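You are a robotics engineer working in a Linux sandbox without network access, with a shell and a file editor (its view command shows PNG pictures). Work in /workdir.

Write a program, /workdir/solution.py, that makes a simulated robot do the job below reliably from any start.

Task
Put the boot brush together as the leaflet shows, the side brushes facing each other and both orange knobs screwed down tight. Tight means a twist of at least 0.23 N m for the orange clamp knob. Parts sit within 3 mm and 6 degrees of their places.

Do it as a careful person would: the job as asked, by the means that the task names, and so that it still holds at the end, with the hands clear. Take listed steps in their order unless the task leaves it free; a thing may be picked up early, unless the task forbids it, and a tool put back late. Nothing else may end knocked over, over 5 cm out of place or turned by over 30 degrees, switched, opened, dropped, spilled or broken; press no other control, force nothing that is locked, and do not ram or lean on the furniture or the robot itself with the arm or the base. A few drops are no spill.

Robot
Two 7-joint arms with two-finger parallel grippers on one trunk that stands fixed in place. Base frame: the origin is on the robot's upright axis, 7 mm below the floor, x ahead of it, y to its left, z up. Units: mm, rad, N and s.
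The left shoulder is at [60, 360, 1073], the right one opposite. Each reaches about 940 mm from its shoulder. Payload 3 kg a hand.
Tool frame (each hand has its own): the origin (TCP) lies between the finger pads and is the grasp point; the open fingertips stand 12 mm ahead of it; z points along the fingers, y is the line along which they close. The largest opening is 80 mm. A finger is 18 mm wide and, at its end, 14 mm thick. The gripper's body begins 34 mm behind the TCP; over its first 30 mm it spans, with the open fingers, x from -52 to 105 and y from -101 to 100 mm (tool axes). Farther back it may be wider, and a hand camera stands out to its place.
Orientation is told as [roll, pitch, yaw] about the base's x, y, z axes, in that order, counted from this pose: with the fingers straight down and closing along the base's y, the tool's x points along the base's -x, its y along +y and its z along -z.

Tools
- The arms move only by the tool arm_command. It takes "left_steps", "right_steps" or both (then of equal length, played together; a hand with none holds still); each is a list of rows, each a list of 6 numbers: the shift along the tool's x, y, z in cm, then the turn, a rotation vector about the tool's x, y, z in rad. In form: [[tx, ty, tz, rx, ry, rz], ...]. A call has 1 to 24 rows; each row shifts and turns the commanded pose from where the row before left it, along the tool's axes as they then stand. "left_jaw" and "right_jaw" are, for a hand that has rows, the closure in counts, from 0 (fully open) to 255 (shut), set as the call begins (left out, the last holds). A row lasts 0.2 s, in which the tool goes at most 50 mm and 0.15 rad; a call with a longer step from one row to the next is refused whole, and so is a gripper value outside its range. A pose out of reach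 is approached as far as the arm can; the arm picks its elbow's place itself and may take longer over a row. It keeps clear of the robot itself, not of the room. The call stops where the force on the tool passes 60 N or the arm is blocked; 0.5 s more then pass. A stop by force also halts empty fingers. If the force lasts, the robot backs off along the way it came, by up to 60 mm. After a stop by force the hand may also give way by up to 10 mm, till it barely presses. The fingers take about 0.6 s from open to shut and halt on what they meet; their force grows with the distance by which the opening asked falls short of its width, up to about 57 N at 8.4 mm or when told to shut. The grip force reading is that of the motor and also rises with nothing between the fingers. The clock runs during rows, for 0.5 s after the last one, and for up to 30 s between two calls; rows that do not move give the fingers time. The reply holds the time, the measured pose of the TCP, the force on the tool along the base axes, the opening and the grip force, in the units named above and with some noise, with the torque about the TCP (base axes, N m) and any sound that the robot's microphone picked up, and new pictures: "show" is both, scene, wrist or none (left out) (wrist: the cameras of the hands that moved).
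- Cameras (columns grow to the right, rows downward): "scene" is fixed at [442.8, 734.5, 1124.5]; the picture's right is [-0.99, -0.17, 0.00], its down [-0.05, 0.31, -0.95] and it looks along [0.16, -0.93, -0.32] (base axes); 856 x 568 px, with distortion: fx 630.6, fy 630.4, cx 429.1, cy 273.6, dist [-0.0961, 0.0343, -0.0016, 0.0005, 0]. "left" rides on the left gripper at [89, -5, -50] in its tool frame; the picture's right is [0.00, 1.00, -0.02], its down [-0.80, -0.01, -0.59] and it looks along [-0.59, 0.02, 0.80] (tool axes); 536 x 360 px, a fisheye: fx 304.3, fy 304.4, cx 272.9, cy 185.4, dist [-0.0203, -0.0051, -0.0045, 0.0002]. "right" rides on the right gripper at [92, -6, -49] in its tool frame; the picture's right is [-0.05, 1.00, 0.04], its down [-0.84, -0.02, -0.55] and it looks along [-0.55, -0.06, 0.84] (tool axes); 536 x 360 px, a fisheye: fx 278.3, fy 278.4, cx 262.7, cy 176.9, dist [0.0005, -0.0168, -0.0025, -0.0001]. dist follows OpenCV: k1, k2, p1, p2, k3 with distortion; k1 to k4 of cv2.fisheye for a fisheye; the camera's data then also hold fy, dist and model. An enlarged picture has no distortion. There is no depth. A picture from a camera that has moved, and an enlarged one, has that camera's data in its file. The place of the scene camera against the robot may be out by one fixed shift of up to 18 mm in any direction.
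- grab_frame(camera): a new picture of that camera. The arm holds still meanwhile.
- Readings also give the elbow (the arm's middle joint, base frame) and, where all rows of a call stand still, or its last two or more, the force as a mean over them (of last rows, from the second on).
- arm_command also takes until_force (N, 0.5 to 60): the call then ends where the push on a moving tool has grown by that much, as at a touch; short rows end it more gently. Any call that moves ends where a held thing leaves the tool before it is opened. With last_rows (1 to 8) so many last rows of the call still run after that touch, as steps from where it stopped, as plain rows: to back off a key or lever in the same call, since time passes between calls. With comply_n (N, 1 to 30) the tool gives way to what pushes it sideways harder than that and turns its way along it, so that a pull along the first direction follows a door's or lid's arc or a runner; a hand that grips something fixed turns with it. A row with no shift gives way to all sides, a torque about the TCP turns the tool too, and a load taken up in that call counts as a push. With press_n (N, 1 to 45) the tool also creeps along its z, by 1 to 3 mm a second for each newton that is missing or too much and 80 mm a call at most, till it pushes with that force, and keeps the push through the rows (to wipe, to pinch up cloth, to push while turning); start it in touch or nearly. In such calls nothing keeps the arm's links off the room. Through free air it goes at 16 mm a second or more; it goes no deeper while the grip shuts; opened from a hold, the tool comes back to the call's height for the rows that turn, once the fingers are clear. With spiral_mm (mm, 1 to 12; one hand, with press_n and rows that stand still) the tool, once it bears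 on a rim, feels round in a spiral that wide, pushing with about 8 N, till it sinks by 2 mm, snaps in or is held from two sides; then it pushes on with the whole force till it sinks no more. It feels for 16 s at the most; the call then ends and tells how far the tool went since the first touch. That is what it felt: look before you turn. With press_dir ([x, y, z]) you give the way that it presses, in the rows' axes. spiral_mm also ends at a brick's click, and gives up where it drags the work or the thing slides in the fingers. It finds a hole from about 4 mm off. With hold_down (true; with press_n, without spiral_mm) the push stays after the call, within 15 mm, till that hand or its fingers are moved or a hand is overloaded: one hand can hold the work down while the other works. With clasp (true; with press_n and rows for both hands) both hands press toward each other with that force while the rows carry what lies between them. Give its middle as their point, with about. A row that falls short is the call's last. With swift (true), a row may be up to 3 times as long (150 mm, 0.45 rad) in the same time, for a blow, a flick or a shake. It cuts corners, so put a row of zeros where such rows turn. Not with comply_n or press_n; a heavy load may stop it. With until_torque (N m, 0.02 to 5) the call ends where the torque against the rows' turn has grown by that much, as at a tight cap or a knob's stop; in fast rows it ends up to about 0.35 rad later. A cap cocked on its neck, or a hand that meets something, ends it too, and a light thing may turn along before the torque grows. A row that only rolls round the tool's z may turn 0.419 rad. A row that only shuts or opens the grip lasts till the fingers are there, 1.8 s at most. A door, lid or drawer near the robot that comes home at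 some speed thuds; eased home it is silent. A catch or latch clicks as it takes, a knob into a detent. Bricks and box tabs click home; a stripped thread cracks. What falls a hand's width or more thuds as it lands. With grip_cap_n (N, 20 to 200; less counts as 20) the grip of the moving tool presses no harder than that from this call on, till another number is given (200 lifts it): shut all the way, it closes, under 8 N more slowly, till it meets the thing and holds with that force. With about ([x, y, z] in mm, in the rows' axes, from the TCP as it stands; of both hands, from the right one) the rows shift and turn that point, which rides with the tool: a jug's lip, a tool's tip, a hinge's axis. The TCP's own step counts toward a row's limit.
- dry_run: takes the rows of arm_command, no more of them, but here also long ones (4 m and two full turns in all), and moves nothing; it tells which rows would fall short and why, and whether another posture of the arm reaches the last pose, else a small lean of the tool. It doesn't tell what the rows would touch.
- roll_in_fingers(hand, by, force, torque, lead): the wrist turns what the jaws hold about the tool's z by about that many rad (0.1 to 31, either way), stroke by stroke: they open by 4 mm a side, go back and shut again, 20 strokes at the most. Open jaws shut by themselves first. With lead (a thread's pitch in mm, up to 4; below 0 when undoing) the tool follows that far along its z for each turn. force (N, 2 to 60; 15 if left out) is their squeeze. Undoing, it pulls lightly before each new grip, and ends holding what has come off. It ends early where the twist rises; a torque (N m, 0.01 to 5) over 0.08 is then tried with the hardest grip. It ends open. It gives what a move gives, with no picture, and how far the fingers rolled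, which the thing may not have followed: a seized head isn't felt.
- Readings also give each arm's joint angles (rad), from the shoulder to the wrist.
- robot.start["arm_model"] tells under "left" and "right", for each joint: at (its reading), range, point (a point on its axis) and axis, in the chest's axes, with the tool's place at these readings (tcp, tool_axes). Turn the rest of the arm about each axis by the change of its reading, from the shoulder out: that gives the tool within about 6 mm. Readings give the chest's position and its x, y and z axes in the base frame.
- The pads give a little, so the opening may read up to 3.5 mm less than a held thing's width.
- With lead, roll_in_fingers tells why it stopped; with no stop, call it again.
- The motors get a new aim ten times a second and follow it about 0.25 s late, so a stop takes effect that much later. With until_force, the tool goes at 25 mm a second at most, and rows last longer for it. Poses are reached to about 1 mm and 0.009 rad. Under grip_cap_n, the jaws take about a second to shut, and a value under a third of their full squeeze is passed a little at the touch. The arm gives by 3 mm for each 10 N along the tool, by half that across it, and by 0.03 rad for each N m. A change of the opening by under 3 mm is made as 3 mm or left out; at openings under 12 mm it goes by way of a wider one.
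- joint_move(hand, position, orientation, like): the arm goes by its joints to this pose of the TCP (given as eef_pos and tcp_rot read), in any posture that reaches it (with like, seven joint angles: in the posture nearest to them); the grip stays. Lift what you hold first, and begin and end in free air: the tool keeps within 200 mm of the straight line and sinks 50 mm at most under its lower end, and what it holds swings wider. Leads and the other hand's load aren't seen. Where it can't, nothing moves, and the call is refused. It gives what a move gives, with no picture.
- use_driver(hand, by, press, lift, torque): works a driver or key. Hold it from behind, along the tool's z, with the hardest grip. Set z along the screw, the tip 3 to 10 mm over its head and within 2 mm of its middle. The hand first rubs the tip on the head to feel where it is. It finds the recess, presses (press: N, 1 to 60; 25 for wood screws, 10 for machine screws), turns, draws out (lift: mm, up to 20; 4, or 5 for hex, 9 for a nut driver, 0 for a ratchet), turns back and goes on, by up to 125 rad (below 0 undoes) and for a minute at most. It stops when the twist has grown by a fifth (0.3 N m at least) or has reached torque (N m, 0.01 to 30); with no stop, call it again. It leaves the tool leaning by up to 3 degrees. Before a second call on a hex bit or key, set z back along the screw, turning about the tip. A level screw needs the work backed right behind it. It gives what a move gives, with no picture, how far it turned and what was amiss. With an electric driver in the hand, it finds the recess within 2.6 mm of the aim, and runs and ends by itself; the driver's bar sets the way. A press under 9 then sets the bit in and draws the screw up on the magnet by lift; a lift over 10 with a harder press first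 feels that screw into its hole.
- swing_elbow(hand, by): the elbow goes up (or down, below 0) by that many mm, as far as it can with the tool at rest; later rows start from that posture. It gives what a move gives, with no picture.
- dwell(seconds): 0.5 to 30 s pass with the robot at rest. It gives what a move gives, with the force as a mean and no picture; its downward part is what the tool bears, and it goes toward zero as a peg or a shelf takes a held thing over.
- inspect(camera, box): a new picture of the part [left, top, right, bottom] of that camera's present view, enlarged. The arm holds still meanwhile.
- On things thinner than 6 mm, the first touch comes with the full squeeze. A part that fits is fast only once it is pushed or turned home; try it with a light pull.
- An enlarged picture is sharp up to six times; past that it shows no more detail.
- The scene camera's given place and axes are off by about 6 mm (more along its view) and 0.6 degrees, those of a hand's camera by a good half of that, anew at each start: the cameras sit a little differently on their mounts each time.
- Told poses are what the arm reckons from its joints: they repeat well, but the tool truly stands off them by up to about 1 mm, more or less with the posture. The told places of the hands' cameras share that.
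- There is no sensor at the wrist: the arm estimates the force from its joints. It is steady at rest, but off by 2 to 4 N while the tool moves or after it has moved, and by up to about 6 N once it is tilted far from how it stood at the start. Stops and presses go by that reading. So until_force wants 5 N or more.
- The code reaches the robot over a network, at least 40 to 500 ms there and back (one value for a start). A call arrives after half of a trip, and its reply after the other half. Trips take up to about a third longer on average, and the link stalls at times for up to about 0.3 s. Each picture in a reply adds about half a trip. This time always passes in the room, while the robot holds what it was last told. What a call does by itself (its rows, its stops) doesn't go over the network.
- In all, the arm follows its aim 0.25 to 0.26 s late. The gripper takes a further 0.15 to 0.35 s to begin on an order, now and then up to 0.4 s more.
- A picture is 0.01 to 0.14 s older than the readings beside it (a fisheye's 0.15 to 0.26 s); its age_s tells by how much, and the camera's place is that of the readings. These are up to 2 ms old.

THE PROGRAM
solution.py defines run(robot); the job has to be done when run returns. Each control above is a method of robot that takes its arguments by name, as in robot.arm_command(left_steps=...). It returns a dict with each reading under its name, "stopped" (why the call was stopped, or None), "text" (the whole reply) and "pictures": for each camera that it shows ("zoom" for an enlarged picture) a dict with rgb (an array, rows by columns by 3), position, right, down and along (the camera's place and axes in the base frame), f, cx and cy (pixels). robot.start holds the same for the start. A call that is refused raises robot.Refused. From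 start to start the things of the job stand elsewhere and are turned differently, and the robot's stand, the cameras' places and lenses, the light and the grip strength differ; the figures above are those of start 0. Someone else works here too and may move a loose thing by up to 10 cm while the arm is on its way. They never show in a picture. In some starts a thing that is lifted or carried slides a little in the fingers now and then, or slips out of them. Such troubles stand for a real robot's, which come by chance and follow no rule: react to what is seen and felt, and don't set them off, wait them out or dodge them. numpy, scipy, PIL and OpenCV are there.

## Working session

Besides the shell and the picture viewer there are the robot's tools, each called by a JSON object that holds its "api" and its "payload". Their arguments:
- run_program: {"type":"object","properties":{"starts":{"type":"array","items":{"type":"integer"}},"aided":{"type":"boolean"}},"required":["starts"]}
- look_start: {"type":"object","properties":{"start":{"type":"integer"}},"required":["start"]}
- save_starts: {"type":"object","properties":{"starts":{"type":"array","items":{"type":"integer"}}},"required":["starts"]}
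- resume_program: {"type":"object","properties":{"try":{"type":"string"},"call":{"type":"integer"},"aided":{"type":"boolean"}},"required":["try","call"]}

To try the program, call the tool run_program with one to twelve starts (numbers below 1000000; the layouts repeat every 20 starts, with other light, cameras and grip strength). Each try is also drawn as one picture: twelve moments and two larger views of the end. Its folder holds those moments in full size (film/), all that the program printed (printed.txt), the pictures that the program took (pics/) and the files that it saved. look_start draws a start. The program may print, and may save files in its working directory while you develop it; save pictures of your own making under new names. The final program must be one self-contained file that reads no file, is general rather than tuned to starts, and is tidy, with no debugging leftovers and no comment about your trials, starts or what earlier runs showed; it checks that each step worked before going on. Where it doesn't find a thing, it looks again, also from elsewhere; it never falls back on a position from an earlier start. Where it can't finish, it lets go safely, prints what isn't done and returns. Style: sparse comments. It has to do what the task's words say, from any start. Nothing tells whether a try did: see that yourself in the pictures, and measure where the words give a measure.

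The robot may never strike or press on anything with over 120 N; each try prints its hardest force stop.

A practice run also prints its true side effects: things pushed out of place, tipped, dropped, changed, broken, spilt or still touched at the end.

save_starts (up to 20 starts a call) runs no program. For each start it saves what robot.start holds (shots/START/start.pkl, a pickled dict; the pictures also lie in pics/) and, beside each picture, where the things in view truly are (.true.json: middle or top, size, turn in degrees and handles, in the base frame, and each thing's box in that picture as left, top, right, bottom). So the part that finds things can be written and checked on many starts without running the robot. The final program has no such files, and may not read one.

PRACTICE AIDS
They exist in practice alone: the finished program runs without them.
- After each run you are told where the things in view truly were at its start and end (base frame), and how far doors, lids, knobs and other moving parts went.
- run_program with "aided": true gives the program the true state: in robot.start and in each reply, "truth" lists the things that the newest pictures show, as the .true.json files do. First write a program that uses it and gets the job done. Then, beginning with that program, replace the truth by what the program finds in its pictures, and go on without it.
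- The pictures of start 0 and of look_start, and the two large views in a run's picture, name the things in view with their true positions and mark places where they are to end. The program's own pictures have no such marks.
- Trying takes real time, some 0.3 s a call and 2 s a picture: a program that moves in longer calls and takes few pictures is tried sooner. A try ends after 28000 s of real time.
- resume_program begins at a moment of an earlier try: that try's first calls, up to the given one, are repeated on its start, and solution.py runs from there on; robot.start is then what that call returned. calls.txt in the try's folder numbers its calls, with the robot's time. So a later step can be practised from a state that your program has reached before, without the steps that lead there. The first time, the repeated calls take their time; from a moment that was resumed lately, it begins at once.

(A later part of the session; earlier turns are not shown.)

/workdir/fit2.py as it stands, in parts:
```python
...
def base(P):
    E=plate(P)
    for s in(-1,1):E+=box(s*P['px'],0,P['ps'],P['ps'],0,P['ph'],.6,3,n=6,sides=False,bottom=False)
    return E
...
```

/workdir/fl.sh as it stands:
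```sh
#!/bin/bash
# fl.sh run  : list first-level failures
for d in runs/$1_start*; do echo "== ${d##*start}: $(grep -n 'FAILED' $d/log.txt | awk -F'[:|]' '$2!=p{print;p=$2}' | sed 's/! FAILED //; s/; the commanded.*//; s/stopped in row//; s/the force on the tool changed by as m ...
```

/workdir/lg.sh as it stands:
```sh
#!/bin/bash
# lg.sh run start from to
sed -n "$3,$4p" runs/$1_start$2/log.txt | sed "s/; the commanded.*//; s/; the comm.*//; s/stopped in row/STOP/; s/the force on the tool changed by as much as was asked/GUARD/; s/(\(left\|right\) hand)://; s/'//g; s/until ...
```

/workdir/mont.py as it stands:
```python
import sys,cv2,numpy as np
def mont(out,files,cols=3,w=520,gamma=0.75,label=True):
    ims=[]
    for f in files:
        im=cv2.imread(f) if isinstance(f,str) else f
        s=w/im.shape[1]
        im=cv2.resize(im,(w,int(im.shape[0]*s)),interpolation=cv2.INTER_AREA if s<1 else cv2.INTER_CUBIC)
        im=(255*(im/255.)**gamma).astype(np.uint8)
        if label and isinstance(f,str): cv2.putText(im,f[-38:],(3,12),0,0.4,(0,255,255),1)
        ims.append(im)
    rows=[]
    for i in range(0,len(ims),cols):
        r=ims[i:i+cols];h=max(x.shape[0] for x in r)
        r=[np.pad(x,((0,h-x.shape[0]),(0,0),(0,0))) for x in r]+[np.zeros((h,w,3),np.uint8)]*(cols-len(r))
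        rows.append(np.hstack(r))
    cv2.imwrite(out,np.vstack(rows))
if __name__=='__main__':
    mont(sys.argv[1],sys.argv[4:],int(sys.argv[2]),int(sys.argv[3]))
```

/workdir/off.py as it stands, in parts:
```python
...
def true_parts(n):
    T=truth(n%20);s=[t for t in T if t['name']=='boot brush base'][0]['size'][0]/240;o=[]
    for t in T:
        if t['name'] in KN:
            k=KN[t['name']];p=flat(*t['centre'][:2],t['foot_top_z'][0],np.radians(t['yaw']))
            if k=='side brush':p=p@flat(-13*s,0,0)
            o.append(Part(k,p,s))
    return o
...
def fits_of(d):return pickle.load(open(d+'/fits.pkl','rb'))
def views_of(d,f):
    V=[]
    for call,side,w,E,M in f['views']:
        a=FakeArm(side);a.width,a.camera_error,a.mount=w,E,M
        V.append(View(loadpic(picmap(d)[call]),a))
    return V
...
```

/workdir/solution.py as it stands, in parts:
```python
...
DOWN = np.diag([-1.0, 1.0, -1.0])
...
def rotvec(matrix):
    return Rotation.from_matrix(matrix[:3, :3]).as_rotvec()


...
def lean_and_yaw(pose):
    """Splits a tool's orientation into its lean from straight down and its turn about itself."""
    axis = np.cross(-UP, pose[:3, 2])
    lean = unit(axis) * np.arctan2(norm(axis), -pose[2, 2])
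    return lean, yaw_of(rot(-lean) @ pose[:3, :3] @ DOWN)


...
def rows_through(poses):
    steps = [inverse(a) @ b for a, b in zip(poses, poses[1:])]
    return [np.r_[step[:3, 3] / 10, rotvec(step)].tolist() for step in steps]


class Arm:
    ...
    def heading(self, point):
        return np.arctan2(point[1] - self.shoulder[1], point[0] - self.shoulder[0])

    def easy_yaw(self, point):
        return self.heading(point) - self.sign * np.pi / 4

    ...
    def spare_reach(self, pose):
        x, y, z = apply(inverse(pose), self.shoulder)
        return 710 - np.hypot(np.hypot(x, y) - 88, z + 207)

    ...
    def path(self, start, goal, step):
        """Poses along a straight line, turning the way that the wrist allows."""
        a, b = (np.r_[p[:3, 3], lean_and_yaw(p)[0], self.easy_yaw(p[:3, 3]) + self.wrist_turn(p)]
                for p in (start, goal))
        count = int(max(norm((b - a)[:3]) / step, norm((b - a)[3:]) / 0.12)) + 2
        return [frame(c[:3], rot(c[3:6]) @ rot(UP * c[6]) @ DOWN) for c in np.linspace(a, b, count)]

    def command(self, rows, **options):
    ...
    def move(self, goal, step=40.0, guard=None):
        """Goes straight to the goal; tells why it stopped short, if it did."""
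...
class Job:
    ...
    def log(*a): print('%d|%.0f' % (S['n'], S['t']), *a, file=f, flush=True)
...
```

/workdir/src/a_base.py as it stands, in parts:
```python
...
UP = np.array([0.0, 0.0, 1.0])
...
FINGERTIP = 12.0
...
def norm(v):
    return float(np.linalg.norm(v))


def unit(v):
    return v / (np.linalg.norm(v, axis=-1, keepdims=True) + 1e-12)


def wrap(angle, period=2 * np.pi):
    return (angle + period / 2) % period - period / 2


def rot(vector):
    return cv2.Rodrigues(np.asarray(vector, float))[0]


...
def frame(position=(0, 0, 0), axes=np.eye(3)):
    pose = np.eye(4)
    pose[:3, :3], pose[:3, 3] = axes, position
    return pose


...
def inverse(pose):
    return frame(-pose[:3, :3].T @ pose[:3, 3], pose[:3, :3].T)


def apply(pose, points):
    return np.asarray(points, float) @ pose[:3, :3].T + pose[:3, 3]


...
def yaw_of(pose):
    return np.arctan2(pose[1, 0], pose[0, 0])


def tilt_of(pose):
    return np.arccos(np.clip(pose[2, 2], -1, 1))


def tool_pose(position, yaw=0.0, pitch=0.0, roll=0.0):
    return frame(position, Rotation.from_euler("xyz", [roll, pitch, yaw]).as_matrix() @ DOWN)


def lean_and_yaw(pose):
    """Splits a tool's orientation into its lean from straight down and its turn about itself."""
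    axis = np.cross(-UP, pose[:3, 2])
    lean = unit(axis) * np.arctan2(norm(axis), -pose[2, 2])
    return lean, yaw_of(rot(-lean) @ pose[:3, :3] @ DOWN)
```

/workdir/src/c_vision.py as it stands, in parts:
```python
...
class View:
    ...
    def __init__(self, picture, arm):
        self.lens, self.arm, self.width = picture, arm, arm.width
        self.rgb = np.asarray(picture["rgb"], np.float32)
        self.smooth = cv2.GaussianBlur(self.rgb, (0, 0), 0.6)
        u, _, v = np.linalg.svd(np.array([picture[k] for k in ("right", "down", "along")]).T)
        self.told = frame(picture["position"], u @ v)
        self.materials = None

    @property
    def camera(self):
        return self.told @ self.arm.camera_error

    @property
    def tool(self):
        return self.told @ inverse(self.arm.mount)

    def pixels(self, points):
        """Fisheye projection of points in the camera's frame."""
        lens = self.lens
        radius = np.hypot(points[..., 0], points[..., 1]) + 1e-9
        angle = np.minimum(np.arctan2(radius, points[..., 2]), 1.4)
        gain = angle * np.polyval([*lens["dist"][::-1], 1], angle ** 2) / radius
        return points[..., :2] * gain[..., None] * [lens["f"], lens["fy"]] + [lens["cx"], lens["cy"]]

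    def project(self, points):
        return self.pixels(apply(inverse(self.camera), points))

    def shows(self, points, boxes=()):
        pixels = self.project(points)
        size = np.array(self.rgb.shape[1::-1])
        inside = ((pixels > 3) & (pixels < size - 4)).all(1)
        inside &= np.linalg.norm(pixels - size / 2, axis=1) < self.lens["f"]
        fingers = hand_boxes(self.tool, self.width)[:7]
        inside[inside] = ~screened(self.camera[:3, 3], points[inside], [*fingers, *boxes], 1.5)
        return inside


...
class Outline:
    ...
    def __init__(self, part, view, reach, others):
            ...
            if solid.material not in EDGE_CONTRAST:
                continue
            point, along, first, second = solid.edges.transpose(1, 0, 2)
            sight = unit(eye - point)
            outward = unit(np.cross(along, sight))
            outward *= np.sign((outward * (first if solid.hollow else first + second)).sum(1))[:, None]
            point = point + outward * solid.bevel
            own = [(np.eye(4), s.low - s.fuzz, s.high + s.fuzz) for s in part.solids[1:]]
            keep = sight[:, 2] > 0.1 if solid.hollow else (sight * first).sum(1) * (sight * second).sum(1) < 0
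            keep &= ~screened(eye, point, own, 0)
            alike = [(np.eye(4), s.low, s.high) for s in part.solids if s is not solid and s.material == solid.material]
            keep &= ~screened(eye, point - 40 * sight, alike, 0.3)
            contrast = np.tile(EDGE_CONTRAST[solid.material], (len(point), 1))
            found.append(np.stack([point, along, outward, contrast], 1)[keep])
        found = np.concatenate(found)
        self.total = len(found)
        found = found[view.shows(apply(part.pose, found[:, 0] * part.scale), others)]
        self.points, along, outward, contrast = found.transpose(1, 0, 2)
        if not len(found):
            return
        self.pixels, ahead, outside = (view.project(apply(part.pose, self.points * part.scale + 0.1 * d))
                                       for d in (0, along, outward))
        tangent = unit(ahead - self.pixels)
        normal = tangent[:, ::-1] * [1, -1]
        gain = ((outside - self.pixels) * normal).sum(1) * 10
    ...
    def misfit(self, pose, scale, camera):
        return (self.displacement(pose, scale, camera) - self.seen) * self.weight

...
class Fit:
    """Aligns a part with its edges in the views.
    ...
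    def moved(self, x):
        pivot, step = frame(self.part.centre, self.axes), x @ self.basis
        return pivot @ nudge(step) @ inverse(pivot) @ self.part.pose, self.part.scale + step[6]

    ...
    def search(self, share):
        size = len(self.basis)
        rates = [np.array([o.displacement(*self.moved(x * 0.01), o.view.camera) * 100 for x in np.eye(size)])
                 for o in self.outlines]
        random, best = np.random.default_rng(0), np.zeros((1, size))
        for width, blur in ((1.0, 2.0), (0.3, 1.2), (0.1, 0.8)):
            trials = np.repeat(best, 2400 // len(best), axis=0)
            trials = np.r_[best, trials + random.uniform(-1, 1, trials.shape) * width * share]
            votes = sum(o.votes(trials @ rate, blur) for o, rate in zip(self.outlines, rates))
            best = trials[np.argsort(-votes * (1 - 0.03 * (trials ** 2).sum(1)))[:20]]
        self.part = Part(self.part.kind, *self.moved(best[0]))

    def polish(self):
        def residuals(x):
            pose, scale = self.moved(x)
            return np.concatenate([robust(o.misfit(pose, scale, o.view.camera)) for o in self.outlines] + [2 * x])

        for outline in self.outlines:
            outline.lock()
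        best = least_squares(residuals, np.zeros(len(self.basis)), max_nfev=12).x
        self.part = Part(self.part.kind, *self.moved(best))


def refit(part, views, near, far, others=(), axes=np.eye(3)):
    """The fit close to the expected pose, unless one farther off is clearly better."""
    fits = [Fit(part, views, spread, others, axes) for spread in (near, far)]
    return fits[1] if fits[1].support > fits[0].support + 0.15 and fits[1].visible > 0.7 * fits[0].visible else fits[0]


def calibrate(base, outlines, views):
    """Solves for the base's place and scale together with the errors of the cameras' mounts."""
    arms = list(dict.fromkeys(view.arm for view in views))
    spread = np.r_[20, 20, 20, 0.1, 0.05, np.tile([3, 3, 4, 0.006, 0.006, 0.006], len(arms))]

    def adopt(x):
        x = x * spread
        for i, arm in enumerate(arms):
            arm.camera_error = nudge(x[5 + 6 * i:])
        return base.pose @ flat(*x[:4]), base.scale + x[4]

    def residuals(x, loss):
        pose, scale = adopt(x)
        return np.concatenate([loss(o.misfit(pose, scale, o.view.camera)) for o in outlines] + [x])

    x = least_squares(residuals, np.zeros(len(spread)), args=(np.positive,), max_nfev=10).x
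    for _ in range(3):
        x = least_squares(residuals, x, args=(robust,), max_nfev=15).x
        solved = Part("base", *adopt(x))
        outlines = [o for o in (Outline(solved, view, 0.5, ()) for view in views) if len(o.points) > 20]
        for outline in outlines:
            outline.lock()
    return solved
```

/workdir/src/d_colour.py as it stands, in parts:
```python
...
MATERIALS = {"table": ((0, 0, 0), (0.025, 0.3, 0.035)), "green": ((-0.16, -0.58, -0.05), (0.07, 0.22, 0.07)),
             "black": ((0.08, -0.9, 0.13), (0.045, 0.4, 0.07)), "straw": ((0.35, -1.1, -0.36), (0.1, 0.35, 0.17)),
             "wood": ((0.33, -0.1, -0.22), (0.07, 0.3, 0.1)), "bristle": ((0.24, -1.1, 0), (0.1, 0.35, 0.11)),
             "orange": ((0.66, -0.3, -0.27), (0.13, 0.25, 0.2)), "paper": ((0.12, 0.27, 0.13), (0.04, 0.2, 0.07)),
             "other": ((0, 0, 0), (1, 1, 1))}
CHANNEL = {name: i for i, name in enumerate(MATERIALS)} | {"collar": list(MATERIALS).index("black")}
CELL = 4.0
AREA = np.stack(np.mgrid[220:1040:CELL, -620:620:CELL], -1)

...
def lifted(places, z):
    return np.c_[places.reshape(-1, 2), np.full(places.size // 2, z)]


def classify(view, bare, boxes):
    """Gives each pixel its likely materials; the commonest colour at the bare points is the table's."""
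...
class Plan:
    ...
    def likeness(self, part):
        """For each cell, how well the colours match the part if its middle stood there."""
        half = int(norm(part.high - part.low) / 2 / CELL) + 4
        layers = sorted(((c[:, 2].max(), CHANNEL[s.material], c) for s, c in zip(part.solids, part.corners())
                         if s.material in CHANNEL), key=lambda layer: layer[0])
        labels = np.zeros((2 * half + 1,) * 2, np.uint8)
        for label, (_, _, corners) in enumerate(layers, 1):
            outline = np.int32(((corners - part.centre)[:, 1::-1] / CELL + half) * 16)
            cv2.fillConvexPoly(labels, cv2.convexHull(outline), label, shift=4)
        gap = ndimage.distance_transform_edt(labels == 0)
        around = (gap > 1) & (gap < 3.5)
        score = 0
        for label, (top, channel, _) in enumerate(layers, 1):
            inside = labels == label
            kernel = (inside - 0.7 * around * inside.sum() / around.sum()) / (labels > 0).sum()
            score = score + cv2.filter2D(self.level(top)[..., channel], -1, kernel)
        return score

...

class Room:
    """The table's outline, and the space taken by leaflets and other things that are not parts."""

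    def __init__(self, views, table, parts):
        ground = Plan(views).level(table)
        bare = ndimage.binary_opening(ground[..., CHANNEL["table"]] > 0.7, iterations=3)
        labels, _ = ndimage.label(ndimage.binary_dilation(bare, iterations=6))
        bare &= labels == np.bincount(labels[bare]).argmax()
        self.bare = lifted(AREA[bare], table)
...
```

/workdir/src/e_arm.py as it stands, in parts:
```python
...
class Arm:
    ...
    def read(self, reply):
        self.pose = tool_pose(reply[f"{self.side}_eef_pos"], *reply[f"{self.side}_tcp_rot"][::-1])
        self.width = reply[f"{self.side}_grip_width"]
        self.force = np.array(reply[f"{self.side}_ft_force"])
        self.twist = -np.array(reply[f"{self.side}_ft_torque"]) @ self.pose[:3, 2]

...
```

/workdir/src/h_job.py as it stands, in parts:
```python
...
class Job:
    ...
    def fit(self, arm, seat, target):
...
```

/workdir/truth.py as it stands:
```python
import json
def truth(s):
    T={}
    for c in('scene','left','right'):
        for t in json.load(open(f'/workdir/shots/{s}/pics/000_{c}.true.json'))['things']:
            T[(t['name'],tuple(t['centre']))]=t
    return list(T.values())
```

```bash
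cd /workdir && for s in 3 15; do n=$(grep -n "> start_knob" runs/018_start$s/log.txt | head -1 | cut -d: -f1); ./lg.sh 018 $s $((n-15)) $((n+14)) 170 | grep -v "track_base\|> "; echo; done
```

```text
240|567 cmd r 1 {right_jaw: 101} [687.1 -262.7 824.4] [0.0 0.003 1.132] F [1.6 -1.5 1.0] Tz -0.02 w 49.4 
241|568 cmd r 2 {force: 12} [687.1 -262.7 824.4] [0.0 0.003 1.132] F [1.6 -1.4 1.0] Tz -0.03 w 49.4 
242|572 cmd r 3 {force: 10} [687.2 -263.2 759.3] [0.002 0.003 1.132] F [0.8 0.7 0.9] Tz -0.1 w 49.4 
243|574 cmd r 1 {right_jaw: 255} [687.3 -262.9 759.6] [0.007 -0.002 1.133] F [1.4 0.2 2.6] Tz -0.18 w 29.6 
244|577 cmd r 9 [687.4 -263.7 904.6] [0.004 -0.002 1.133] F [-0.4 0.4 1.0] Tz -0.1 w 29.6 
245|582 cmd r 21 [607.7 -165.2 905.4] [-0.005 0.003 -2.784] F [0.3 -1.5 2.8] Tz -0.09 w 29.3 
246|585 cmd r 2 {force: 12} [607.7 -164.7 872.2] [-0.005 0.003 -2.777] F [0.1 0.6 2.1] Tz 0.05 w 29.3 
247|585 fit#144 check_hold knob sup 0.32 n 37 d [4.1 0.1 0 0 0 0 ] [611.4 -163.4 857.6] y178.4 t0.4 ERR [2.4 1.5 1.8] 0.4
247|585 fit#145 check_hold knob sup 0.97 n 38 d [0.5 0.2 3. 0 -0.7 0 ] [608. -164.8 854.6] y178.4 t0.7 ERR [-0.9 0.1 -1.3] 0.4
248|587 cmd r 2 {force: 12} [607.0 -165.8 875.3] [0.002 0.012 -2.777] F [-0.2 0.5 1.2] Tz -0.1 w 29.3 
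249|589 cmd r 2 {force: 7} [607.0 -165.5 862.3] [0.002 0.012 -2.777] F [0.4 -1.3 3.5] Tz -0.03 w 29.3 
250|592 cmd r 16 {force: 6} [606.5 -165.4 853.9] [0.0 0.009 -2.777] F [1.9 0.4 2.1] Tz 0.02 w 29.3 STOP 11 GUARD
250|592 < start_knob True
251|596 cmd r 13 {press_n: 6 torque: 0.35} [606.7 -165.4 853.0] [0.0 -0.002 -1.426] F [2.7 0.3 5.6] Tz -0.03 w 29.3 
252|598 cmd r 2 [605.6 -165.6 852.8] [0.0 0.0 -1.422] F [-4.8 -1.9 6.8] Tz -0.1 w 29.3 
253|599 cmd r 1 {right_jaw: 116} [606.8 -165.6 852.5] [0.009 0.003 -1.424] F [1.8 0.0 2.7] Tz -0.05 w 43.3 
254|601 cmd r 2 [606.8 -165.5 853.7] [0.009 0.003 -1.424] F [3.1 -0.2 3.1] Tz -0.02 w 43.3 
255|604 cmd r 12 [606.8 -164.7 853.7] [-0.004 0.007 -2.986] F [1.2 0.0 1.3] Tz -0.07 w 43.3 
256|606 cmd r 1 {right_jaw: 255} [607.0 -165.3 853.7] [-0.004 0.007 -2.995] F [1.2 -0.4 2.7] Tz -0.12 w 29.3 
257|611 cmd r 12 {press_n: 6 torque: 0.35} [606.0 -164.2 852.7] [-0.002 0.005 -1.422] F [-3.5 0.9 2.9] Tz -0.05 w 29.3 
258|612 cmd r 2 [605.9 -164.3 852.7] [-0.002 0.005 -1.424] F [2.1 4.9 0.2] Tz 0.01 w 29.3 

183|386 cmd r 1 {right_jaw: 95} [502.5 -385.5 823.2] [-0.005 -0.003 2.231] F [-2.1 -1.0 1.5] Tz 0.02 w 50.2 
184|386 cmd r 2 {force: 12} [501.4 -384.7 823.1] [-0.002 0.002 2.273] F [-0.7 -1.2 0.4] Tz 0.0 w 50.2 
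185|390 cmd r 3 {force: 10} [501.6 -384.7 759.8] [-0.002 0.002 2.273] F [0.3 1.2 0.5] Tz 0.02 w 50.2 
186|392 cmd r 1 {right_jaw: 255} [501.6 -384.7 759.8] [-0.002 0.002 2.273] F [0.3 0.9 0.2] Tz 0.02 w 30.4 
187|394 cmd r 9 [501.9 -384.6 903.4] [-0.002 0.002 2.273] F [-0.6 -0.6 0.3] Tz -0.13 w 30.4 
188|398 cmd r 16 [754.3 -42.7 902.4] [0.006 0.0 -2.621] F [-0.4 -0.4 -0.3] Tz -0.2 w 30.4 
189|400 cmd r 2 {force: 12} [754.2 -42.7 874.6] [0.006 0.0 -2.621] F [-1.2 -0.4 0.0] Tz 0.07 w 30.4 
190|400 fit#95 check_hold knob sup 0.50 n 40 d [2.5 -0.3 0 0 0 0 ] [755.8 -41.1 858.6] y97.2 t0.1 ERR [0.8 0.9 3.9] 0.2
190|400 fit#96 check_hold knob sup 1.00 n 40 d [0.7 -0.5 1.8 0 0.7 0 ] [754.3 -41.8 856.8] y97.2 t0.6 ERR [-0.8 0.1 2.2] 0.2
191|401 cmd r 2 {force: 12} [752.5 -42.8 875.8] [0.0 -0.014 -2.616] F [-0.2 0.4 1.2] Tz 0.0 w 30.4 
192|402 cmd r 2 {force: 7} [752.9 -42.5 863.8] [0.0 -0.014 -2.616] F [-0.7 0.6 0.7] Tz 0.04 w 30.4 
193|406 cmd r 15 {force: 6} [752.7 -42.4 856.7] [0.0 -0.011 -2.616] F [0.7 0.4 0.6] Tz -0.04 w 30.4 STOP 12 GUARD
193|406 < start_knob True
194|410 cmd r 13 {press_n: 6 torque: 0.35} [753.9 -42.6 855.5] [-0.001 -0.002 -1.339] F [2.6 -0.2 3.2] Tz -0.01 w 30.4 
195|411 cmd r 2 [753.8 -42.5 855.5] [-0.002 -0.002 -1.337] F [2.7 0.2 3.1] Tz -0.07 w 30.4 
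196|412 cmd r 1 {right_jaw: 113} [753.8 -42.5 855.5] [-0.002 -0.002 -1.339] F [-0.5 0.1 0.8] Tz -0.06 w 44.3 
197|413 cmd r 2 [752.0 -42.3 852.6] [-0.007 0.0 -1.334] F [0.6 0.9 0.6] Tz -0.03 w 44.3 
198|416 cmd r 12 [752.0 -41.5 853.6] [0.002 -0.003 -2.899] F [-1.6 0.5 -0.1] Tz -0.15 w 44.3 
199|418 cmd r 1 {right_jaw: 255} [752.2 -41.9 853.6] [0.002 -0.004 -2.906] F [-1.2 1.0 0.4] Tz -0.06 w 30.4 
200|422 cmd r 12 {press_n: 6 torque: 0.35} [752.9 -43.8 852.5] [0.0 -0.003 -1.335] F [0.3 -1.7 7.0] Tz -0.04 w 30.4 
201|423 cmd r 3 [753.1 -43.6 852.5] [-0.002 -0.003 -1.33] F [-1.4 -2.9 6.2] Tz -0.02 w 30.4 
```

```bash
cd /workdir
cat > kn.py <<'E'
import sys,glob,re,numpy as np
for d in sorted(glob.glob('runs/%s_start*'%sys.argv[1])):
    on=False;prev=None
    for l in open(d+'/log.txt'):
        m=re.search(r'cmd (.) (\d+) (\{.*\})? ?\[(.*?)\] \[(.*?)\] F \[(.*?)\] Tz (\S+)',l)
        if '> screw_down' in l:on=True;tot=0;o=[];z0=z;tt=False
        if m:
            y=float(m[5].split(',')[2]);z=float(m[4].split(',')[2])
            if on and m[3] and 'press_n' in m[3] and 'spiral' not in m[3]:
                dy=(prev-y+.2)%(2*np.pi)-.2;tot+=dy
                if 'torque grew' in l:o.append('S%.1f'%tot)
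                if tt:o.append('%d/%.2f'%(round(dy*1000),float(m[7])))
            prev=y
        if '> tighten' in l:tt=True;o.append('[')
        if '< tighten' in l:tt=False;o.append(']'+l.split()[-1][0])
        if on and '> release' in l:on=False;print(d.split('start')[1],'z0',z0,'tot %.1f'%tot,*o)
E
python3 kn.py 018
```

```text
0 z0 849.9 tot 32.8 S7.7 S32.4 [ 91/0.09 98/0.53 96/0.68 96/0.61 ]T
0 z0 850.4 tot 32.9 S32.6 [ 82/0.67 88/0.64 97/0.84 ]T
11 z0 850.4 tot 35.1 S34.8 [ 79/0.39 98/0.63 91/0.94 ]T
11 z0 850.3 tot 35.1 S34.9 [ 84/0.61 96/0.94 94/0.95 ]T
13 z0 852.9 tot 32.0 S31.5 S31.6 S31.6 S31.6 S31.7 S31.7 S31.7 S31.7 S31.7 S31.8 [ 71/0.87 89/1.04 98/1.03 ]T
13 z0 852.3 tot 32.0 S31.4 S31.7 S31.8 [ 66/0.93 94/1.12 100/1.18 ]T
15 z0 856.7 tot 45.8 S45.6 [ 86/0.31 96/0.45 94/0.66 ]T
15 z0 853.5 tot 47.0 S45.6 [ 88/0.07 99/0.39 94/0.80 103/0.39 107/0.09 101/0.29 96/0.19 96/0.37 ]F S46.4 [ 84/0.26 99/0.33 105/0.28 92/0.62 100/0.44 103/0.32 ]T
3 z0 853.9 tot 46.4 S46.1 [ 85/0.49 93/0.34 97/0.42 ]T
3 z0 851.9 tot 46.4 S46.0 [ 93/0.30 94/0.38 93/0.54 94/0.54 ]T
8 z0 857.4 tot 43.7 S43.4 [ 86/0.51 92/0.66 100/0.89 ]T
8 z0 857.0 tot 43.8 S43.5 [ 76/0.57 96/0.87 100/0.80 ]T
```

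```bash
cd /workdir && cp -r src src_v1
python3 - <<'E'
p='src/a_base.py';s=open(p).read()
s=s.replace('''def tool_pose(''','''def swing(start, end):
    """The shortest turn from one direction to another, as a rotation vector."""
    axis = np.cross(start, end)
    return unit(axis) * np.arctan2(norm(axis), start @ end)


def tool_pose(''')
s=s.replace('''    axis = np.cross(-UP, pose[:3, 2])
    lean = unit(axis) * np.arctan2(norm(axis), -pose[2, 2])
''','''    lean = swing(-UP, pose[:3, 2])
''')
s=s.rstrip('\n')+'''


def lean_of(pose):
    return np.pi - tilt_of(pose)


def backed_off(pose, height):
    """The tool's pose drawn up by that height in the plane of its pads."""
    way = UP - pose[2, 1] * pose[:3, 1]
    return frame(way * height / way[2]) @ pose


'''
open(p,'w').write(s)
E
cat > src/b_shapes.py <<'E'
# ---------------------------------------------------------------- shapes

class Solid:
    """An upright prism with rounded edges, or a hole of that shape."""

    def __init__(self, material, size, foot=0.0, centre=(0, 0), bevel=0.0, corners=4, fuzz=0.5):
        self.material, self.bevel, self.fuzz = material, bevel, fuzz
        self.hollow = hollow = material == "hole"
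        half = np.array(size[:2]) / 2
        self.low, self.high = np.r_[centre - half, foot], np.r_[centre + half, foot + size[2]]
        half = half + (bevel if hollow else -bevel)
        if corners == 4:
            ring = np.array([[1, 1], [-1, 1], [-1, -1], [1, -1]]) * half
        else:
            angles = np.arange(corners) * 2 * np.pi / corners
            ring = np.c_[np.cos(angles), np.sin(angles)] * half
        ring = np.c_[(ring[::-1] if hollow else ring) + centre, np.zeros(corners)]
        bottom, top = ring + UP * (foot + bevel), ring + UP * (self.high[2] - bevel)
        self.corners = np.r_[bottom, top]
        sides = unit(np.cross(ring - np.roll(ring, 1, axis=0), UP))
        self.faces = np.r_[[UP, -UP], sides]
        lines = []
        for i in range(corners):
            lines += [(top[i - 1], top[i], sides[i], UP), (bottom[i - 1], bottom[i], sides[i], -UP)]
            if not hollow:
                lines.append((bottom[i - 1], top[i - 1], sides[i], sides[i - 1]))
        # One row a sample: point, direction and the normals of the two faces that meet there.
        self.edges = np.array([(a + (b - a) * t, unit(b - a), m, n) for a, b, m, n in lines
                               for t in np.linspace(0, 1, int(norm(b - a) ** 0.65) + 2)[1:-1]])

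    def riding(self, place):
        """A copy that rides loosely on the base, so that its edges tell nothing of the base's place."""
        centre = apply(place, (self.low + self.high) / 2)[:2]
        rider = Solid(self.material, self.high - self.low, self.low[2] + place[2, 3], centre, fuzz=3)
        rider.edges = rider.edges[:0]
        return rider


def grid(low, high, spacing):
    axes = [np.linspace(a, b, int(np.ceil((b - a) / spacing)) + 1) for a, b in zip(low, high)]
    return np.stack(np.meshgrid(*axes, indexing="ij"), -1).reshape(-1, len(axes))


def shell(low, high, spacing):
    points = grid(low, high, spacing)
    return points[(np.isclose(points, low) | np.isclose(points, high)).any(1)]


# Proportions of the kit in mm; its true scale is measured at the base.
PLATE, RIM, SHOULDER, STUD = 12.0, 17.0, 84.5, 99.0
POST_X, POCKET_Y = 95.0, 33.0
SHAPES = {
    "base": [Solid("green", (240, 131.8, PLATE - 3), 3, bevel=1.5),
             Solid("green", (152, 123, RIM - PLATE), PLATE, fuzz=-0.1),
             Solid("hole", (142.3, 46.3, RIM - PLATE), PLATE, (0, POCKET_Y)),
             Solid("hole", (142.3, 46.3, RIM - PLATE), PLATE, (0, -POCKET_Y)),
             Solid("post", (13, 13, STUD - PLATE), PLATE, (POST_X, 0), fuzz=2.5),
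             Solid("post", (13, 13, STUD - PLATE), PLATE, (-POST_X, 0), fuzz=2.5)],
    "tread brush": [Solid("wood", (140, 44, 18), bevel=1.5), Solid("straw", (132, 38, 22), 18, fuzz=2.5)],
    "riser": [Solid("black", (30, 44, 43), bevel=1), Solid("hole", (14.8, 14.8, 43), bevel=1)],
    "side brush": [Solid("wood", (30, 120, 32), bevel=1.5), Solid("bristle", (26, 114, 28), 2, (28, 0)),
                   Solid("hole", (14.8, 14.8, 32), bevel=1)],
    "knob": [Solid("orange", (34, 34, 12), 5, corners=8), Solid("collar", (23, 23, 5), corners=12, fuzz=-0.1),
             Solid("hole", (8.8, 8.8, 17), corners=12)],
}
REVERSIBLE = ("riser", "side brush")


class Part:
    def __init__(self, kind, pose, scale, riders=()):
        self.kind, self.pose, self.scale, self.riders = kind, pose, scale, list(riders)
        self.solids = [s for s in SHAPES[kind] if not s.hollow] + self.riders
        self.faces = self.solids[0].faces
        self.low = np.min([s.low for s in self.solids], axis=0) * scale
        self.high = np.max([s.high for s in self.solids], axis=0) * scale

    def at(self, pose, scale=None):
        return Part(self.kind, pose, scale or self.scale, self.riders)

    @property
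    def centre(self):
        return apply(self.pose, (self.low + self.high) / 2)

    @property
    def top(self):
        """The normal, in the part's own axes, of the face that lies uppermost."""
        return self.faces[(self.faces @ self.pose[2, :3]).argmax()]

    @property
    def upright(self):
        return self.top[2] > 0.5

    def boxes(self, margin=0.0):
        return [(self.pose, s.low * self.scale - margin, s.high * self.scale + margin) for s in self.solids]

    def surface(self):
        return np.concatenate([apply(pose, shell(low, high, 8)) for pose, low, high in self.boxes()])

    def corners(self):
        return [apply(self.pose, s.corners * self.scale) for s in self.solids]

    def extent(self, direction):
        return max((c @ direction).max() + s.bevel * self.scale for c, s in zip(self.corners(), self.solids))

    def resting(self, x, y, z):
        """The part with its middle over x, y and its lowest point at z."""
        return self.at(frame(np.array([x, y, z]) - [*self.centre[:2], -self.extent(-UP)]) @ self.pose)

    def posed(self, centre, axes):
        return self.at(frame(centre, axes) @ frame(-(self.low + self.high) / 2))

    def turned(self, vector):
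        return self.posed(self.centre, rot(vector) @ self.pose[:3, :3])

    def levelled(self, top=None):
        return self.turned(swing(self.pose[:3, :3] @ (self.top if top is None else top), UP))

    def lookalikes(self):
        """The poses that share this one's outline, each named the way up that is nearest to upright."""
        parts = [self, self.turned(self.pose[:3, 0] * np.pi / 2)] if self.kind == "riser" else [self]
        return [p.turned(p.pose[:3, 0] * np.pi) if p.kind in REVERSIBLE and p.pose[2, 2] < 0 else p for p in parts]


def hand_boxes(pose, width):
    """Fingertips, finger roots, body, camera and the housing opposite the camera."""
    w = width / 2
    limits = [((-9, w, -9), (9, w + 15, FINGERTIP)), ((-9, -w - 15, -9), (9, -w, FINGERTIP)),
              ((-10, w + 6, -19), (10, w + 21, -9)), ((-10, -w - 21, -19), (10, -w - 6, -9)),
              ((-11, w + 10, -35), (11, w + 27, -19)), ((-11, -w - 27, -35), (11, -w - 10, -19)),
              ((-24, -102, -60), (24, 102, -34)), ((-32, -103, -110), (32, 103, -60)),
              ((72, -22, -95), (116, 18, -50)), ((-55, -25, -95), (-24, 25, -48))]
    return [(pose, np.array(low, float), np.array(high, float)) for low, high in limits]


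def first_hit(eye, points, box, margin=0.0):
    """At what share of the way from the eye to each point the box begins; infinite where it is missed."""
    pose, low, high = box
    back = inverse(pose)
    origin = apply(back, eye)
    rays = apply(back, points) - origin + 1e-9
    a, b = (low - margin - origin) / rays, (high + margin - origin) / rays
    enter, leave = np.minimum(a, b).max(-1), np.maximum(a, b).min(-1)
    return np.where((enter < leave) & (enter > 0), enter, np.inf)


def screened(eye, points, boxes, margin):
    hidden = np.zeros(len(points), bool)
    for box in boxes:
        hidden |= first_hit(eye, points, box, margin) < 1
    return hidden


def box_distance(points, boxes):
    nearest = np.full(len(points), np.inf)
    for pose, low, high in boxes:
        local = apply(inverse(pose), points)
        beyond = np.maximum(low - local, local - high)
        distance = np.linalg.norm(np.maximum(beyond, 0), axis=1) + np.minimum(beyond.max(1), 0)
        nearest = np.minimum(nearest, distance)
    return nearest


def clearance(boxes, points):
    """The gap, up to 50 mm, between the points and boxes that share one pose."""
    local = apply(inverse(boxes[0][0]), points)
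    low, high = np.min([box[1] for box in boxes], axis=0), np.max([box[2] for box in boxes], axis=0)
    near = ((local > low - 50) & (local < high + 50)).all(1)
    return box_distance(points[near], boxes).min(initial=50.0)


# The wrist joint may stand anywhere on a circle behind the hand.
WRIST_BACK, WRIST_OUT, WRIST_RADIUS = 207.0, 88.0, 60.0


def hand_clearance(pose, width, points):
    x, y, z = apply(inverse(pose), points).T
    wrist = np.hypot(np.maximum(np.hypot(x, y) - WRIST_OUT, 0), z + WRIST_BACK) - WRIST_RADIUS
    return wrist.min(initial=clearance(hand_boxes(pose, width), points))


def hand_foot(pose, width):
    """The height of the lowest point of hand and wrist."""
    up = pose[2, :3]
    wrist = -WRIST_BACK * up[2] - WRIST_OUT * norm(up[:2]) - WRIST_RADIUS
    return pose[2, 3] + min(wrist, *(np.minimum(low * up, high * up).sum() for _, low, high in hand_boxes(pose, width)))


E
python3 - <<'E'
p='/workdir/src/c_vision.py';s=open(p).read()
s=s.replace('''    def shows(self''','''    def rays(self):
        """The direction in which each pixel looks."""
        lens, angles = self.lens, np.linspace(0, 1.4, 100)
        rows, columns = np.indices(self.rgb.shape[:2])
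        offset = np.dstack([(columns - lens["cx"]) / lens["f"], (rows - lens["cy"]) / lens["fy"]])
        angle = np.interp(np.linalg.norm(offset, axis=2, keepdims=True), self.bend(angles), angles)
        return np.dstack([unit(offset) * np.sin(angle), np.cos(angle)]) @ self.camera[:3, :3].T

    def covers(self, pixels):
        size = np.array(self.rgb.shape[1::-1])
        inside = ((pixels > 3) & (pixels < size - 4)).all(-1)
        return inside & (np.linalg.norm(pixels - size / 2, axis=-1) < self.lens["f"])

    def shows(self''')
s=s.replace('''        pixels = self.project(points)
        size = np.array(self.rgb.shape[1::-1])
        inside = ((pixels > 3) & (pixels < size - 4)).all(1)
        inside &= np.linalg.norm(pixels - size / 2, axis=1) < self.lens["f"]
        fingers = hand_boxes(self.tool, self.width)[:7]
        inside[inside] = ~screened(self.camera[:3, 3], points[inside], [*fingers, *boxes], 1.5)
''','''        inside = self.covers(self.project(points))
        inside[inside] = ~screened(self.camera[:3, 3], points[inside], [*self.fingers, *boxes], 1.5)
''')
s=s.replace('''    def pixels(self, points):''','''    @property
    def fingers(self):
        return hand_boxes(self.tool, self.width)[:7]

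    def bend(self, angle):
        return angle * np.polyval([*self.lens["dist"][::-1], 1], angle ** 2)

    def pixels(self, points):''')
s=s.replace('''        angle = np.minimum(np.arctan2(radius, points[..., 2]), 1.4)
        gain = angle * np.polyval([*lens["dist"][::-1], 1], angle ** 2) / radius
''','''        gain = self.bend(np.minimum(np.arctan2(radius, points[..., 2]), 1.4)) / radius
''')
s=s.replace('''            keep = sight[:, 2] > 0.1 if solid.hollow else (sight * first).sum(1) * (sight * second).sum(1) < 0
''','''            facing = (sight * second).sum(1)
            keep = facing > 0.2 if solid.hollow else facing * (sight * first).sum(1) < 0
''')
s=s.replace("        self.total = len(found)\n","")
s=s.replace("Part(self.part.kind, *self.moved(best[0]))","self.part.at(*self.moved(best[0]))").replace("Part(self.part.kind, *self.moved(best))","self.part.at(*self.moved(best))")
s=s.replace('''def calibrate(base, outlines, views):
    """Solves for the base's place and scale together with the errors of the cameras' mounts."""
''','''def best_fit(part, views, spread, others):
    return max((Fit(p, views, spread, others) for p in part.lookalikes()), key=lambda fit: fit.support)


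def calibrate(base, outlines, views, rim=None):
    """Solves for the base's place and scale together with the errors of the cameras' mounts."""
''')
s=s.replace('''        return np.concatenate([loss(o.misfit(pose, scale, o.view.camera)) for o in outlines] + [x])
''','''        touch = [] if rim is None else [10 * (pose[2, 3] + RIM * scale - rim)]
        return np.concatenate([loss(o.misfit(pose, scale, o.view.camera)) for o in outlines] + [x, touch])
''')
s=s.replace('''    fits = [Fit(part, views, spread, others, axes) for spread in (near, far)]
    return fits[1] if fits[1].support > fits[0].support + 0.15 and fits[1].visible > 0.7 * fits[0].visible else fits[0]
''','''    near, far = (Fit(part, views, spread, others, axes) for spread in (near, far))
    return far if far.support > near.support + 0.15 and far.visible > 0.7 * near.visible else near
''')
open(p,'w').write(s)

p='/workdir/src/d_colour.py';s=open(p).read()
s=s.replace('''CHANNEL = {name: i for i, name in enumerate(MATERIALS)} | {"collar": list(MATERIALS).index("black")}
''','''CHANNEL = {name: i for i, name in enumerate(MATERIALS)}
CHANNEL |= {"collar": CHANNEL["black"], "post": CHANNEL["green"]}
''')
s=s.replace('''                         if s.material in CHANNEL), key''','''                         if s.material != "post"), key''')
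s=s.replace('''class Room:''','''class Search:
    """Looks for a part in any pose, by the colours that the known things leave unexplained."""

    def __init__(self, part, views, known):
        self.part, self.views, self.random = part, views, np.random.default_rng(0)
        self.maps = [self.unexplained(view, known) for view in views]
        self.points, self.normals, self.channels = map(np.array, zip(*self.patches(part.posed((0, 0, 0), np.eye(3)))))
        self.normals *= 4 / np.abs(self.normals).sum()

    @staticmethod
    def patches(part):
        """Points on the surface, each with its normal scaled by its area, and its material."""
        spacing = np.prod(part.high - part.low) ** (1 / 3) / 4
        for solid, (pose, low, high) in zip(part.solids, part.boxes()):
            size = (high - low) * ([1, 1, 1] if len(solid.faces) == 6 else [0.86, 0.86, 1])
            for normal in np.r_[np.eye(3), -np.eye(3)]:
                counts = np.where(normal, 1, np.ceil(size / spacing)).astype(int)
                cells = (np.argwhere(np.ones(counts)) + 0.5) / counts + (normal - 1) / 2
                points = apply(pose, (low + high) / 2 + cells * size)
                for point in points[box_distance(points + normal, part.boxes()) > 0]:
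                    yield point, normal * size[normal == 0].prod() / len(points), CHANNEL[solid.material]

    @staticmethod
    def unexplained(view, known):
        """For each pixel, how much better each material would explain it, and how far off the known things are."""
        eye = view.camera[:3, 3]
        ends = eye + view.rays()
        depth = np.where(view.covers(view.project(ends)), np.inf, 0)
        expected = view.materials[..., CHANNEL["table"]]
        things = [(box, solid.material) for part in known for solid, box in zip(part.solids, part.boxes())]
        for box, material in things + [(box, "other") for box in view.fingers]:
            distance = first_hit(eye, ends, box)
            expected = np.where(distance < depth, view.materials[..., CHANNEL[material]], expected)
            depth = np.minimum(depth, distance)
        return view.materials - np.maximum(expected, 0.25)[..., None], depth

    def merits(self, centres, axes):
        points = centres[:, None] + self.points @ axes.transpose(0, 2, 1)
        normals = self.normals @ axes.transpose(0, 2, 1)
        total, seen = 0, 1
        for view, (gain, depth) in zip(self.views, self.maps):
            sight = view.camera[:3, 3] - points
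            distance = np.linalg.norm(sight, axis=2)
            pixels = np.clip(np.rint(view.project(points)), 0, np.array(depth.shape[::-1]) - 1).astype(int)
            rows, columns = pixels[..., 1], pixels[..., 0]
            weight = np.maximum((normals * sight).sum(2), 0) / distance * (distance < depth[rows, columns] + 3)
            total, seen = total + (weight * gain[rows, columns, self.channels]).sum(1), seen + weight.sum(1)
        return total / np.sqrt(seen * len(self.views))

    def spots(self, places, table):
        """Where above these places the part's colours gather."""
        points = np.concatenate([lifted(places, table + z) for z in range(10, 125, 12)])
        total, seen = 0, 2
        for view, (gain, depth) in zip(self.views, self.maps):
            pixels = np.clip(np.rint(view.project(points)), 0, np.array(depth.shape[::-1]) - 1).astype(int)
            shown = np.linalg.norm(points - view.camera[:3, 3], axis=1) < depth[pixels[:, 1], pixels[:, 0]]
            gain = cv2.GaussianBlur(gain[..., np.unique(self.channels)].max(2), (0, 0), 3)
            total, seen = total + shown * gain[pixels[:, 1], pixels[:, 0]], seen + shown
        scores = total / seen
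        for _ in range(5):
            spot = points[scores.argmax()]
            scores[np.linalg.norm(points - spot, axis=1) < 60] = -1
            yield spot

    def refine(self, spot):
        """The best pose near the spot, with its merit."""
        size = norm(self.part.high - self.part.low)
        centres = spot + self.random.normal(size=(3000, 3)) * [size / 7, size / 7, 8]
        faces = self.part.faces[self.random.integers(len(self.part.faces), size=3000)]
        level = Rotation.from_euler("zyz", np.c_[-np.arctan2(faces[:, 1], faces[:, 0]), -np.arccos(faces[:, 2]),
                                                 self.random.uniform(0, 2 * np.pi, 3000)])
        tilts = self.random.normal(size=(3000, 3)) * self.random.choice([0, 0.4], size=(3000, 1))
        axes = (Rotation.from_rotvec(tilts) * level).as_matrix()
        keep = np.argsort(-self.merits(centres, axes))
        for count, width in ((40, 0.25), (40, 0.2), (24, 0.15), (16, 0.1), (8, 0.07), (4, 0.04), (2, 0.025)):
            centres, axes = (np.repeat(a[keep[:count]], 960 // count, axis=0) for a in (centres, axes))
            steps = self.random.normal(size=(960, 6)) * width
            steps[::960 // count] = 0
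            centres, axes = centres + steps[:, :3] * size / 4, Rotation.from_rotvec(steps[:, 3:]).as_matrix() @ axes
            merits = self.merits(centres, axes)
            keep = merits.reshape(count, -1).argmax(1) + np.arange(0, 960, 960 // count)
            keep = keep[np.argsort(-merits[keep])]
        return merits[keep[0]], self.part.posed(centres[keep[0]], axes[keep[0]])


class Room:''')
open(p,'w').write(s)
E
cat > t10.py <<'E'
from off import *
import sys
# general search on survey views of a run, leaving out one known part at a time
d=sys.argv[1];n=int(d.split('start')[1]);FF=fits_of(d)
f=[f for f in FF if f['who']=='find_upright'][0];V=views_of(d,f);P=true_parts(n);base=[p for p in P if p.kind=='base'][0];table=base.pose[2,3]
for v in V:classify(v,grid((400,-300,table),(760,300,table),15),())
room=Room(V,table,P)
for p in P:
    if p is base:continue
    t=time.time();S=Search(p,V,[q for q in P if q is not p]);R=sorted((S.refine(s) for s in S.spots(AREA[::2,::2][room.top[::2,::2]],table)),key=lambda r:-r[0])
    print(p.kind,np.round([r[0] for r in R],2),np.round(R[0][1].centre-p.centre),np.round(R[0][1].pose[2,:3],2),'%.0f'%np.degrees(wrap(yaw_of(R[0][1].pose)-yaw_of(p.pose),np.pi)),'%.0fs'%(time.time()-t))
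E
python3 t10.py runs/018_start13
```

```text
tread brush [0.41 0.41 0.32 0.32 0.22] [ 3.  2. -6.] [-0.1   0.05  0.99] 2 7s
riser [0.39 0.36 0.35 0.23 0.19] [128. 257. -15.] [ 0.17 -0.62 -0.77] -77 6s
side brush [0.53 0.53 0.28 0.28 0.21] [ 1. -4. -1.] [-0.37 -0.03 -0.93] 1 6s
tread brush [0.39 0.39 0.32 0.32 0.22] [-0. -2. -9.] [0.12 0.12 0.99] -4 6s
riser [0.47 0.39 0.35 0.23 0.19] [ 0. -0. -1.] [-0.07  1.   -0.04] -0 6s
side brush [0.52 0.52 0.28 0.28 0.21] [-0. -2. -2.] [-0.07  0.02 -1.  ] -1 6s
knob [0.68 0.15 0.13 0.12 0.12] [ 1.  1. -6.] [ 0.03 -0.2   0.98] 40 4s
knob [0.65 0.15 0.13 0.12 0.12] [ 0. -1. -7.] [0.12 0.05 0.99] -83 4s
```

```bash
cd /workdir && python3 - <<'E'
p='/workdir/src/d_colour.py';s=open(p).read()
s=s.replace('''    def __init__(self, part, views, known):
        self.part, self.views, self.random = part, views, np.random.default_rng(0)
''','''    def __init__(self, part, views, known, table):
        self.part, self.views, self.table, self.random = part, views, table, np.random.default_rng(0)
''')
s=s.replace('''        points = centres[:, None] + self.points @ axes.transpose(0, 2, 1)
''','''        """Scores the poses, after raising those that reach into the table."""
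        points = self.points @ axes.transpose(0, 2, 1)
        centres[:, 2] = np.maximum(centres[:, 2], self.table - points[..., 2].min(1))
        points += centres[:, None]
''')
s=s.replace("def spots(self, places, table):","def spots(self, places):").replace("lifted(places, table + z) for z in range(10","lifted(places, self.table + z) for z in range(10")
open(p,'w').write(s)
E
cat > t10.py <<'E'
from off import *
import sys
# general search on survey views of a run, leaving out one known part at a time
d=sys.argv[1];n=int(d.split('start')[1]);FF=fits_of(d)
f=[f for f in FF if f['who']=='find_upright'][0];V=views_of(d,f);P=true_parts(n);base=[p for p in P if p.kind=='base'][0];table=base.pose[2,3]
for v in V:classify(v,grid((400,-300,table),(760,300,table),15),())
room=Room(V,table,P)
for p in P:
    if p is base:continue
    K=[q for q in P if q is not p];B=[b for q in K for b in q.boxes()]
    t=time.time();S=Search(p,V,K,table);R=[S.refine(s) for s in S.spots(AREA[::2,::2][room.top[::2,::2]])]
    R=[(m,best_fit(q,V,(7,7,7,.25,.25,.25),B)) for m,q in R];R.sort(key=lambda r:-r[0]-r[1].support);q=R[0][1].part
    print(p.kind,*['%.2f/%.2f'%(r[0],r[1].support) for r in R],np.round(q.centre-p.centre),np.round(q.pose[2,:3],2),'%.0f'%np.degrees(wrap(yaw_of(q.pose)-yaw_of(p.pose),np.pi)),'%.0fs'%(time.time()-t),np.round(R[1][1].part.centre))
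E
python3 t10.py runs/018_start13 & python3 t10.py runs/018_start3 > tmp/o; wait; cat tmp/o
```

```text
tread brush 0.38/1.00 0.38/1.00 0.24/0.81 0.26/0.63 0.22/0.22 [ 0. -0.  0.] [0.01 0.06 1.  ] 0 8s [762. 230. 767.]
riser 0.36/1.00 0.18/0.72 0.35/0.50 0.39/0.44 0.23/0.46 [-1.  1. -1.] [ 0.   -0.01  1.  ] 0 7s [924. 306. 808.]
side brush 0.50/0.97 0.50/0.97 0.17/0.48 0.17/0.43 0.21/0.33 [-1.  0. -1.] [-0. -0.  1.] -1 8s [512. 127. 761.]
tread brush 0.33/0.99 0.33/0.99 0.24/0.81 0.26/0.63 0.22/0.22 [-0.  1. -0.] [-0.   -0.01  1.  ] -1 7s [512. -69. 766.]
riser 0.45/0.97 0.18/0.72 0.35/0.50 0.39/0.43 0.23/0.46 [ 0.  0. -2.] [-0.    0.01  1.  ] 0 7s [924. 306. 808.]
side brush 0.52/0.98 0.52/0.98 0.17/0.48 0.17/0.43 0.21/0.33 [-0. -1. -1.] [ 0.01 -0.    1.  ] -0 8s [ 725. -227.  761.]
knob 0.62/1.00 0.15/0.33 0.13/0.26 0.12/0.12 0.12/0.03 [ 0. -0. -1.] [ 0.03 -0.04  1.  ] -90 4s [676. 542. 755.]
knob 0.55/0.96 0.15/0.33 0.13/0.26 0.12/0.12 0.12/0.03 [-1.  0. -2.] [0.03 0.05 1.  ] -86 4s [676. 542. 755.]
tread brush 0.21/0.98 0.30/0.27 0.30/0.25 0.30/0.22 0.30/0.21 [0. 1. 2.] [0.   0.08 1.  ] 1 8s [615. 395. 871.]
riser 0.39/0.93 0.22/0.41 0.21/0.42 0.21/0.41 0.22/0.40 [-1.  0.  0.] [-0.01  0.01  1.  ] 0 8s [ 303. -342.  824.]
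side brush 0.48/0.98 0.48/0.98 0.28/0.29 0.27/0.28 0.27/0.27 [-1.  0.  2.] [0.01 0.01 1.  ] -1 8s [694. 152. 762.]
tread brush 0.30/0.36 0.30/0.25 0.30/0.22 0.30/0.21 0.31/0.16 [189. 758.  45.] [ 0.12  0.48 -0.87] 89 7s [631. 455. 855.]
riser 0.34/0.98 0.29/0.98 0.22/0.48 0.22/0.42 0.22/0.33 [-1.  1. -0.] [-0.01  0.    1.  ] -1 7s [ 564. -261.  765.]
side brush 0.42/1.00 0.28/0.25 0.27/0.23 0.27/0.21 0.27/0.21 [-1.  1.  0.] [-0.01 -0.    1.  ] -0 8s [654. 456. 813.]
knob 0.50/0.96 0.11/0.20 0.11/0.14 0.08/0.15 0.11/0.08 [-1. -0.  0.] [-0.01  0.04  1.  ] -78 4s [328. 279. 854.]
knob 0.44/0.97 0.11/0.20 0.11/0.14 0.08/0.15 0.11/0.08 [-1.  2.  1.] [ 0.27 -0.07  0.96] -44 4s [328. 279. 854.]
```

```bash
cd /workdir
cat > e8.py <<'E'

def run(robot):
    arm = Arm(robot, 'right')
    for p in ((480, -150, 900), (650, -100, 900)):
        for h in (0, 1.57, 3.14, -1.57):
            for turn in (-1.8, 1.8):
                a = arm.heading(p) + h
                g = frame(p, rot(0.85 * np.array([np.sin(a), -np.cos(a), 0])) @ rot(UP * (arm.easy_yaw(p) + turn)) @ DOWN)
                if arm.spare_reach(g) < 0: print(p[0], h, 'skip'); continue
                s = arm.move(g); r = robot.dwell(seconds=0.5); e = inverse(g) @ arm.pose
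                print(p[0], h, turn, '%.0f' % arm.spare_reach(g), s, '%.1f %.3f' % (norm(e[:3, 3]), norm(rotvec(e))), np.round(r['right_joint angles'], 1), r['right_elbow'][2])
                arm.move(tool_pose(p, arm.easy_yaw(p)))
    g = tool_pose((900, -200, 950))
    print(arm.spare_reach(g), arm.command(rows_through(arm.path(arm.aim, g, 40))), np.round(arm.pose[:3, 3]), np.round(lean_and_yaw(arm.pose)[0], 2))
    print(arm.command(rows_through(arm.path(arm.aim, tool_pose((700, -200, 950)), 40))), np.round(arm.pose[:3, 3]))
E
cat src/[a-e]_*.py e8.py > solution.py
```

```text
(no output)
```

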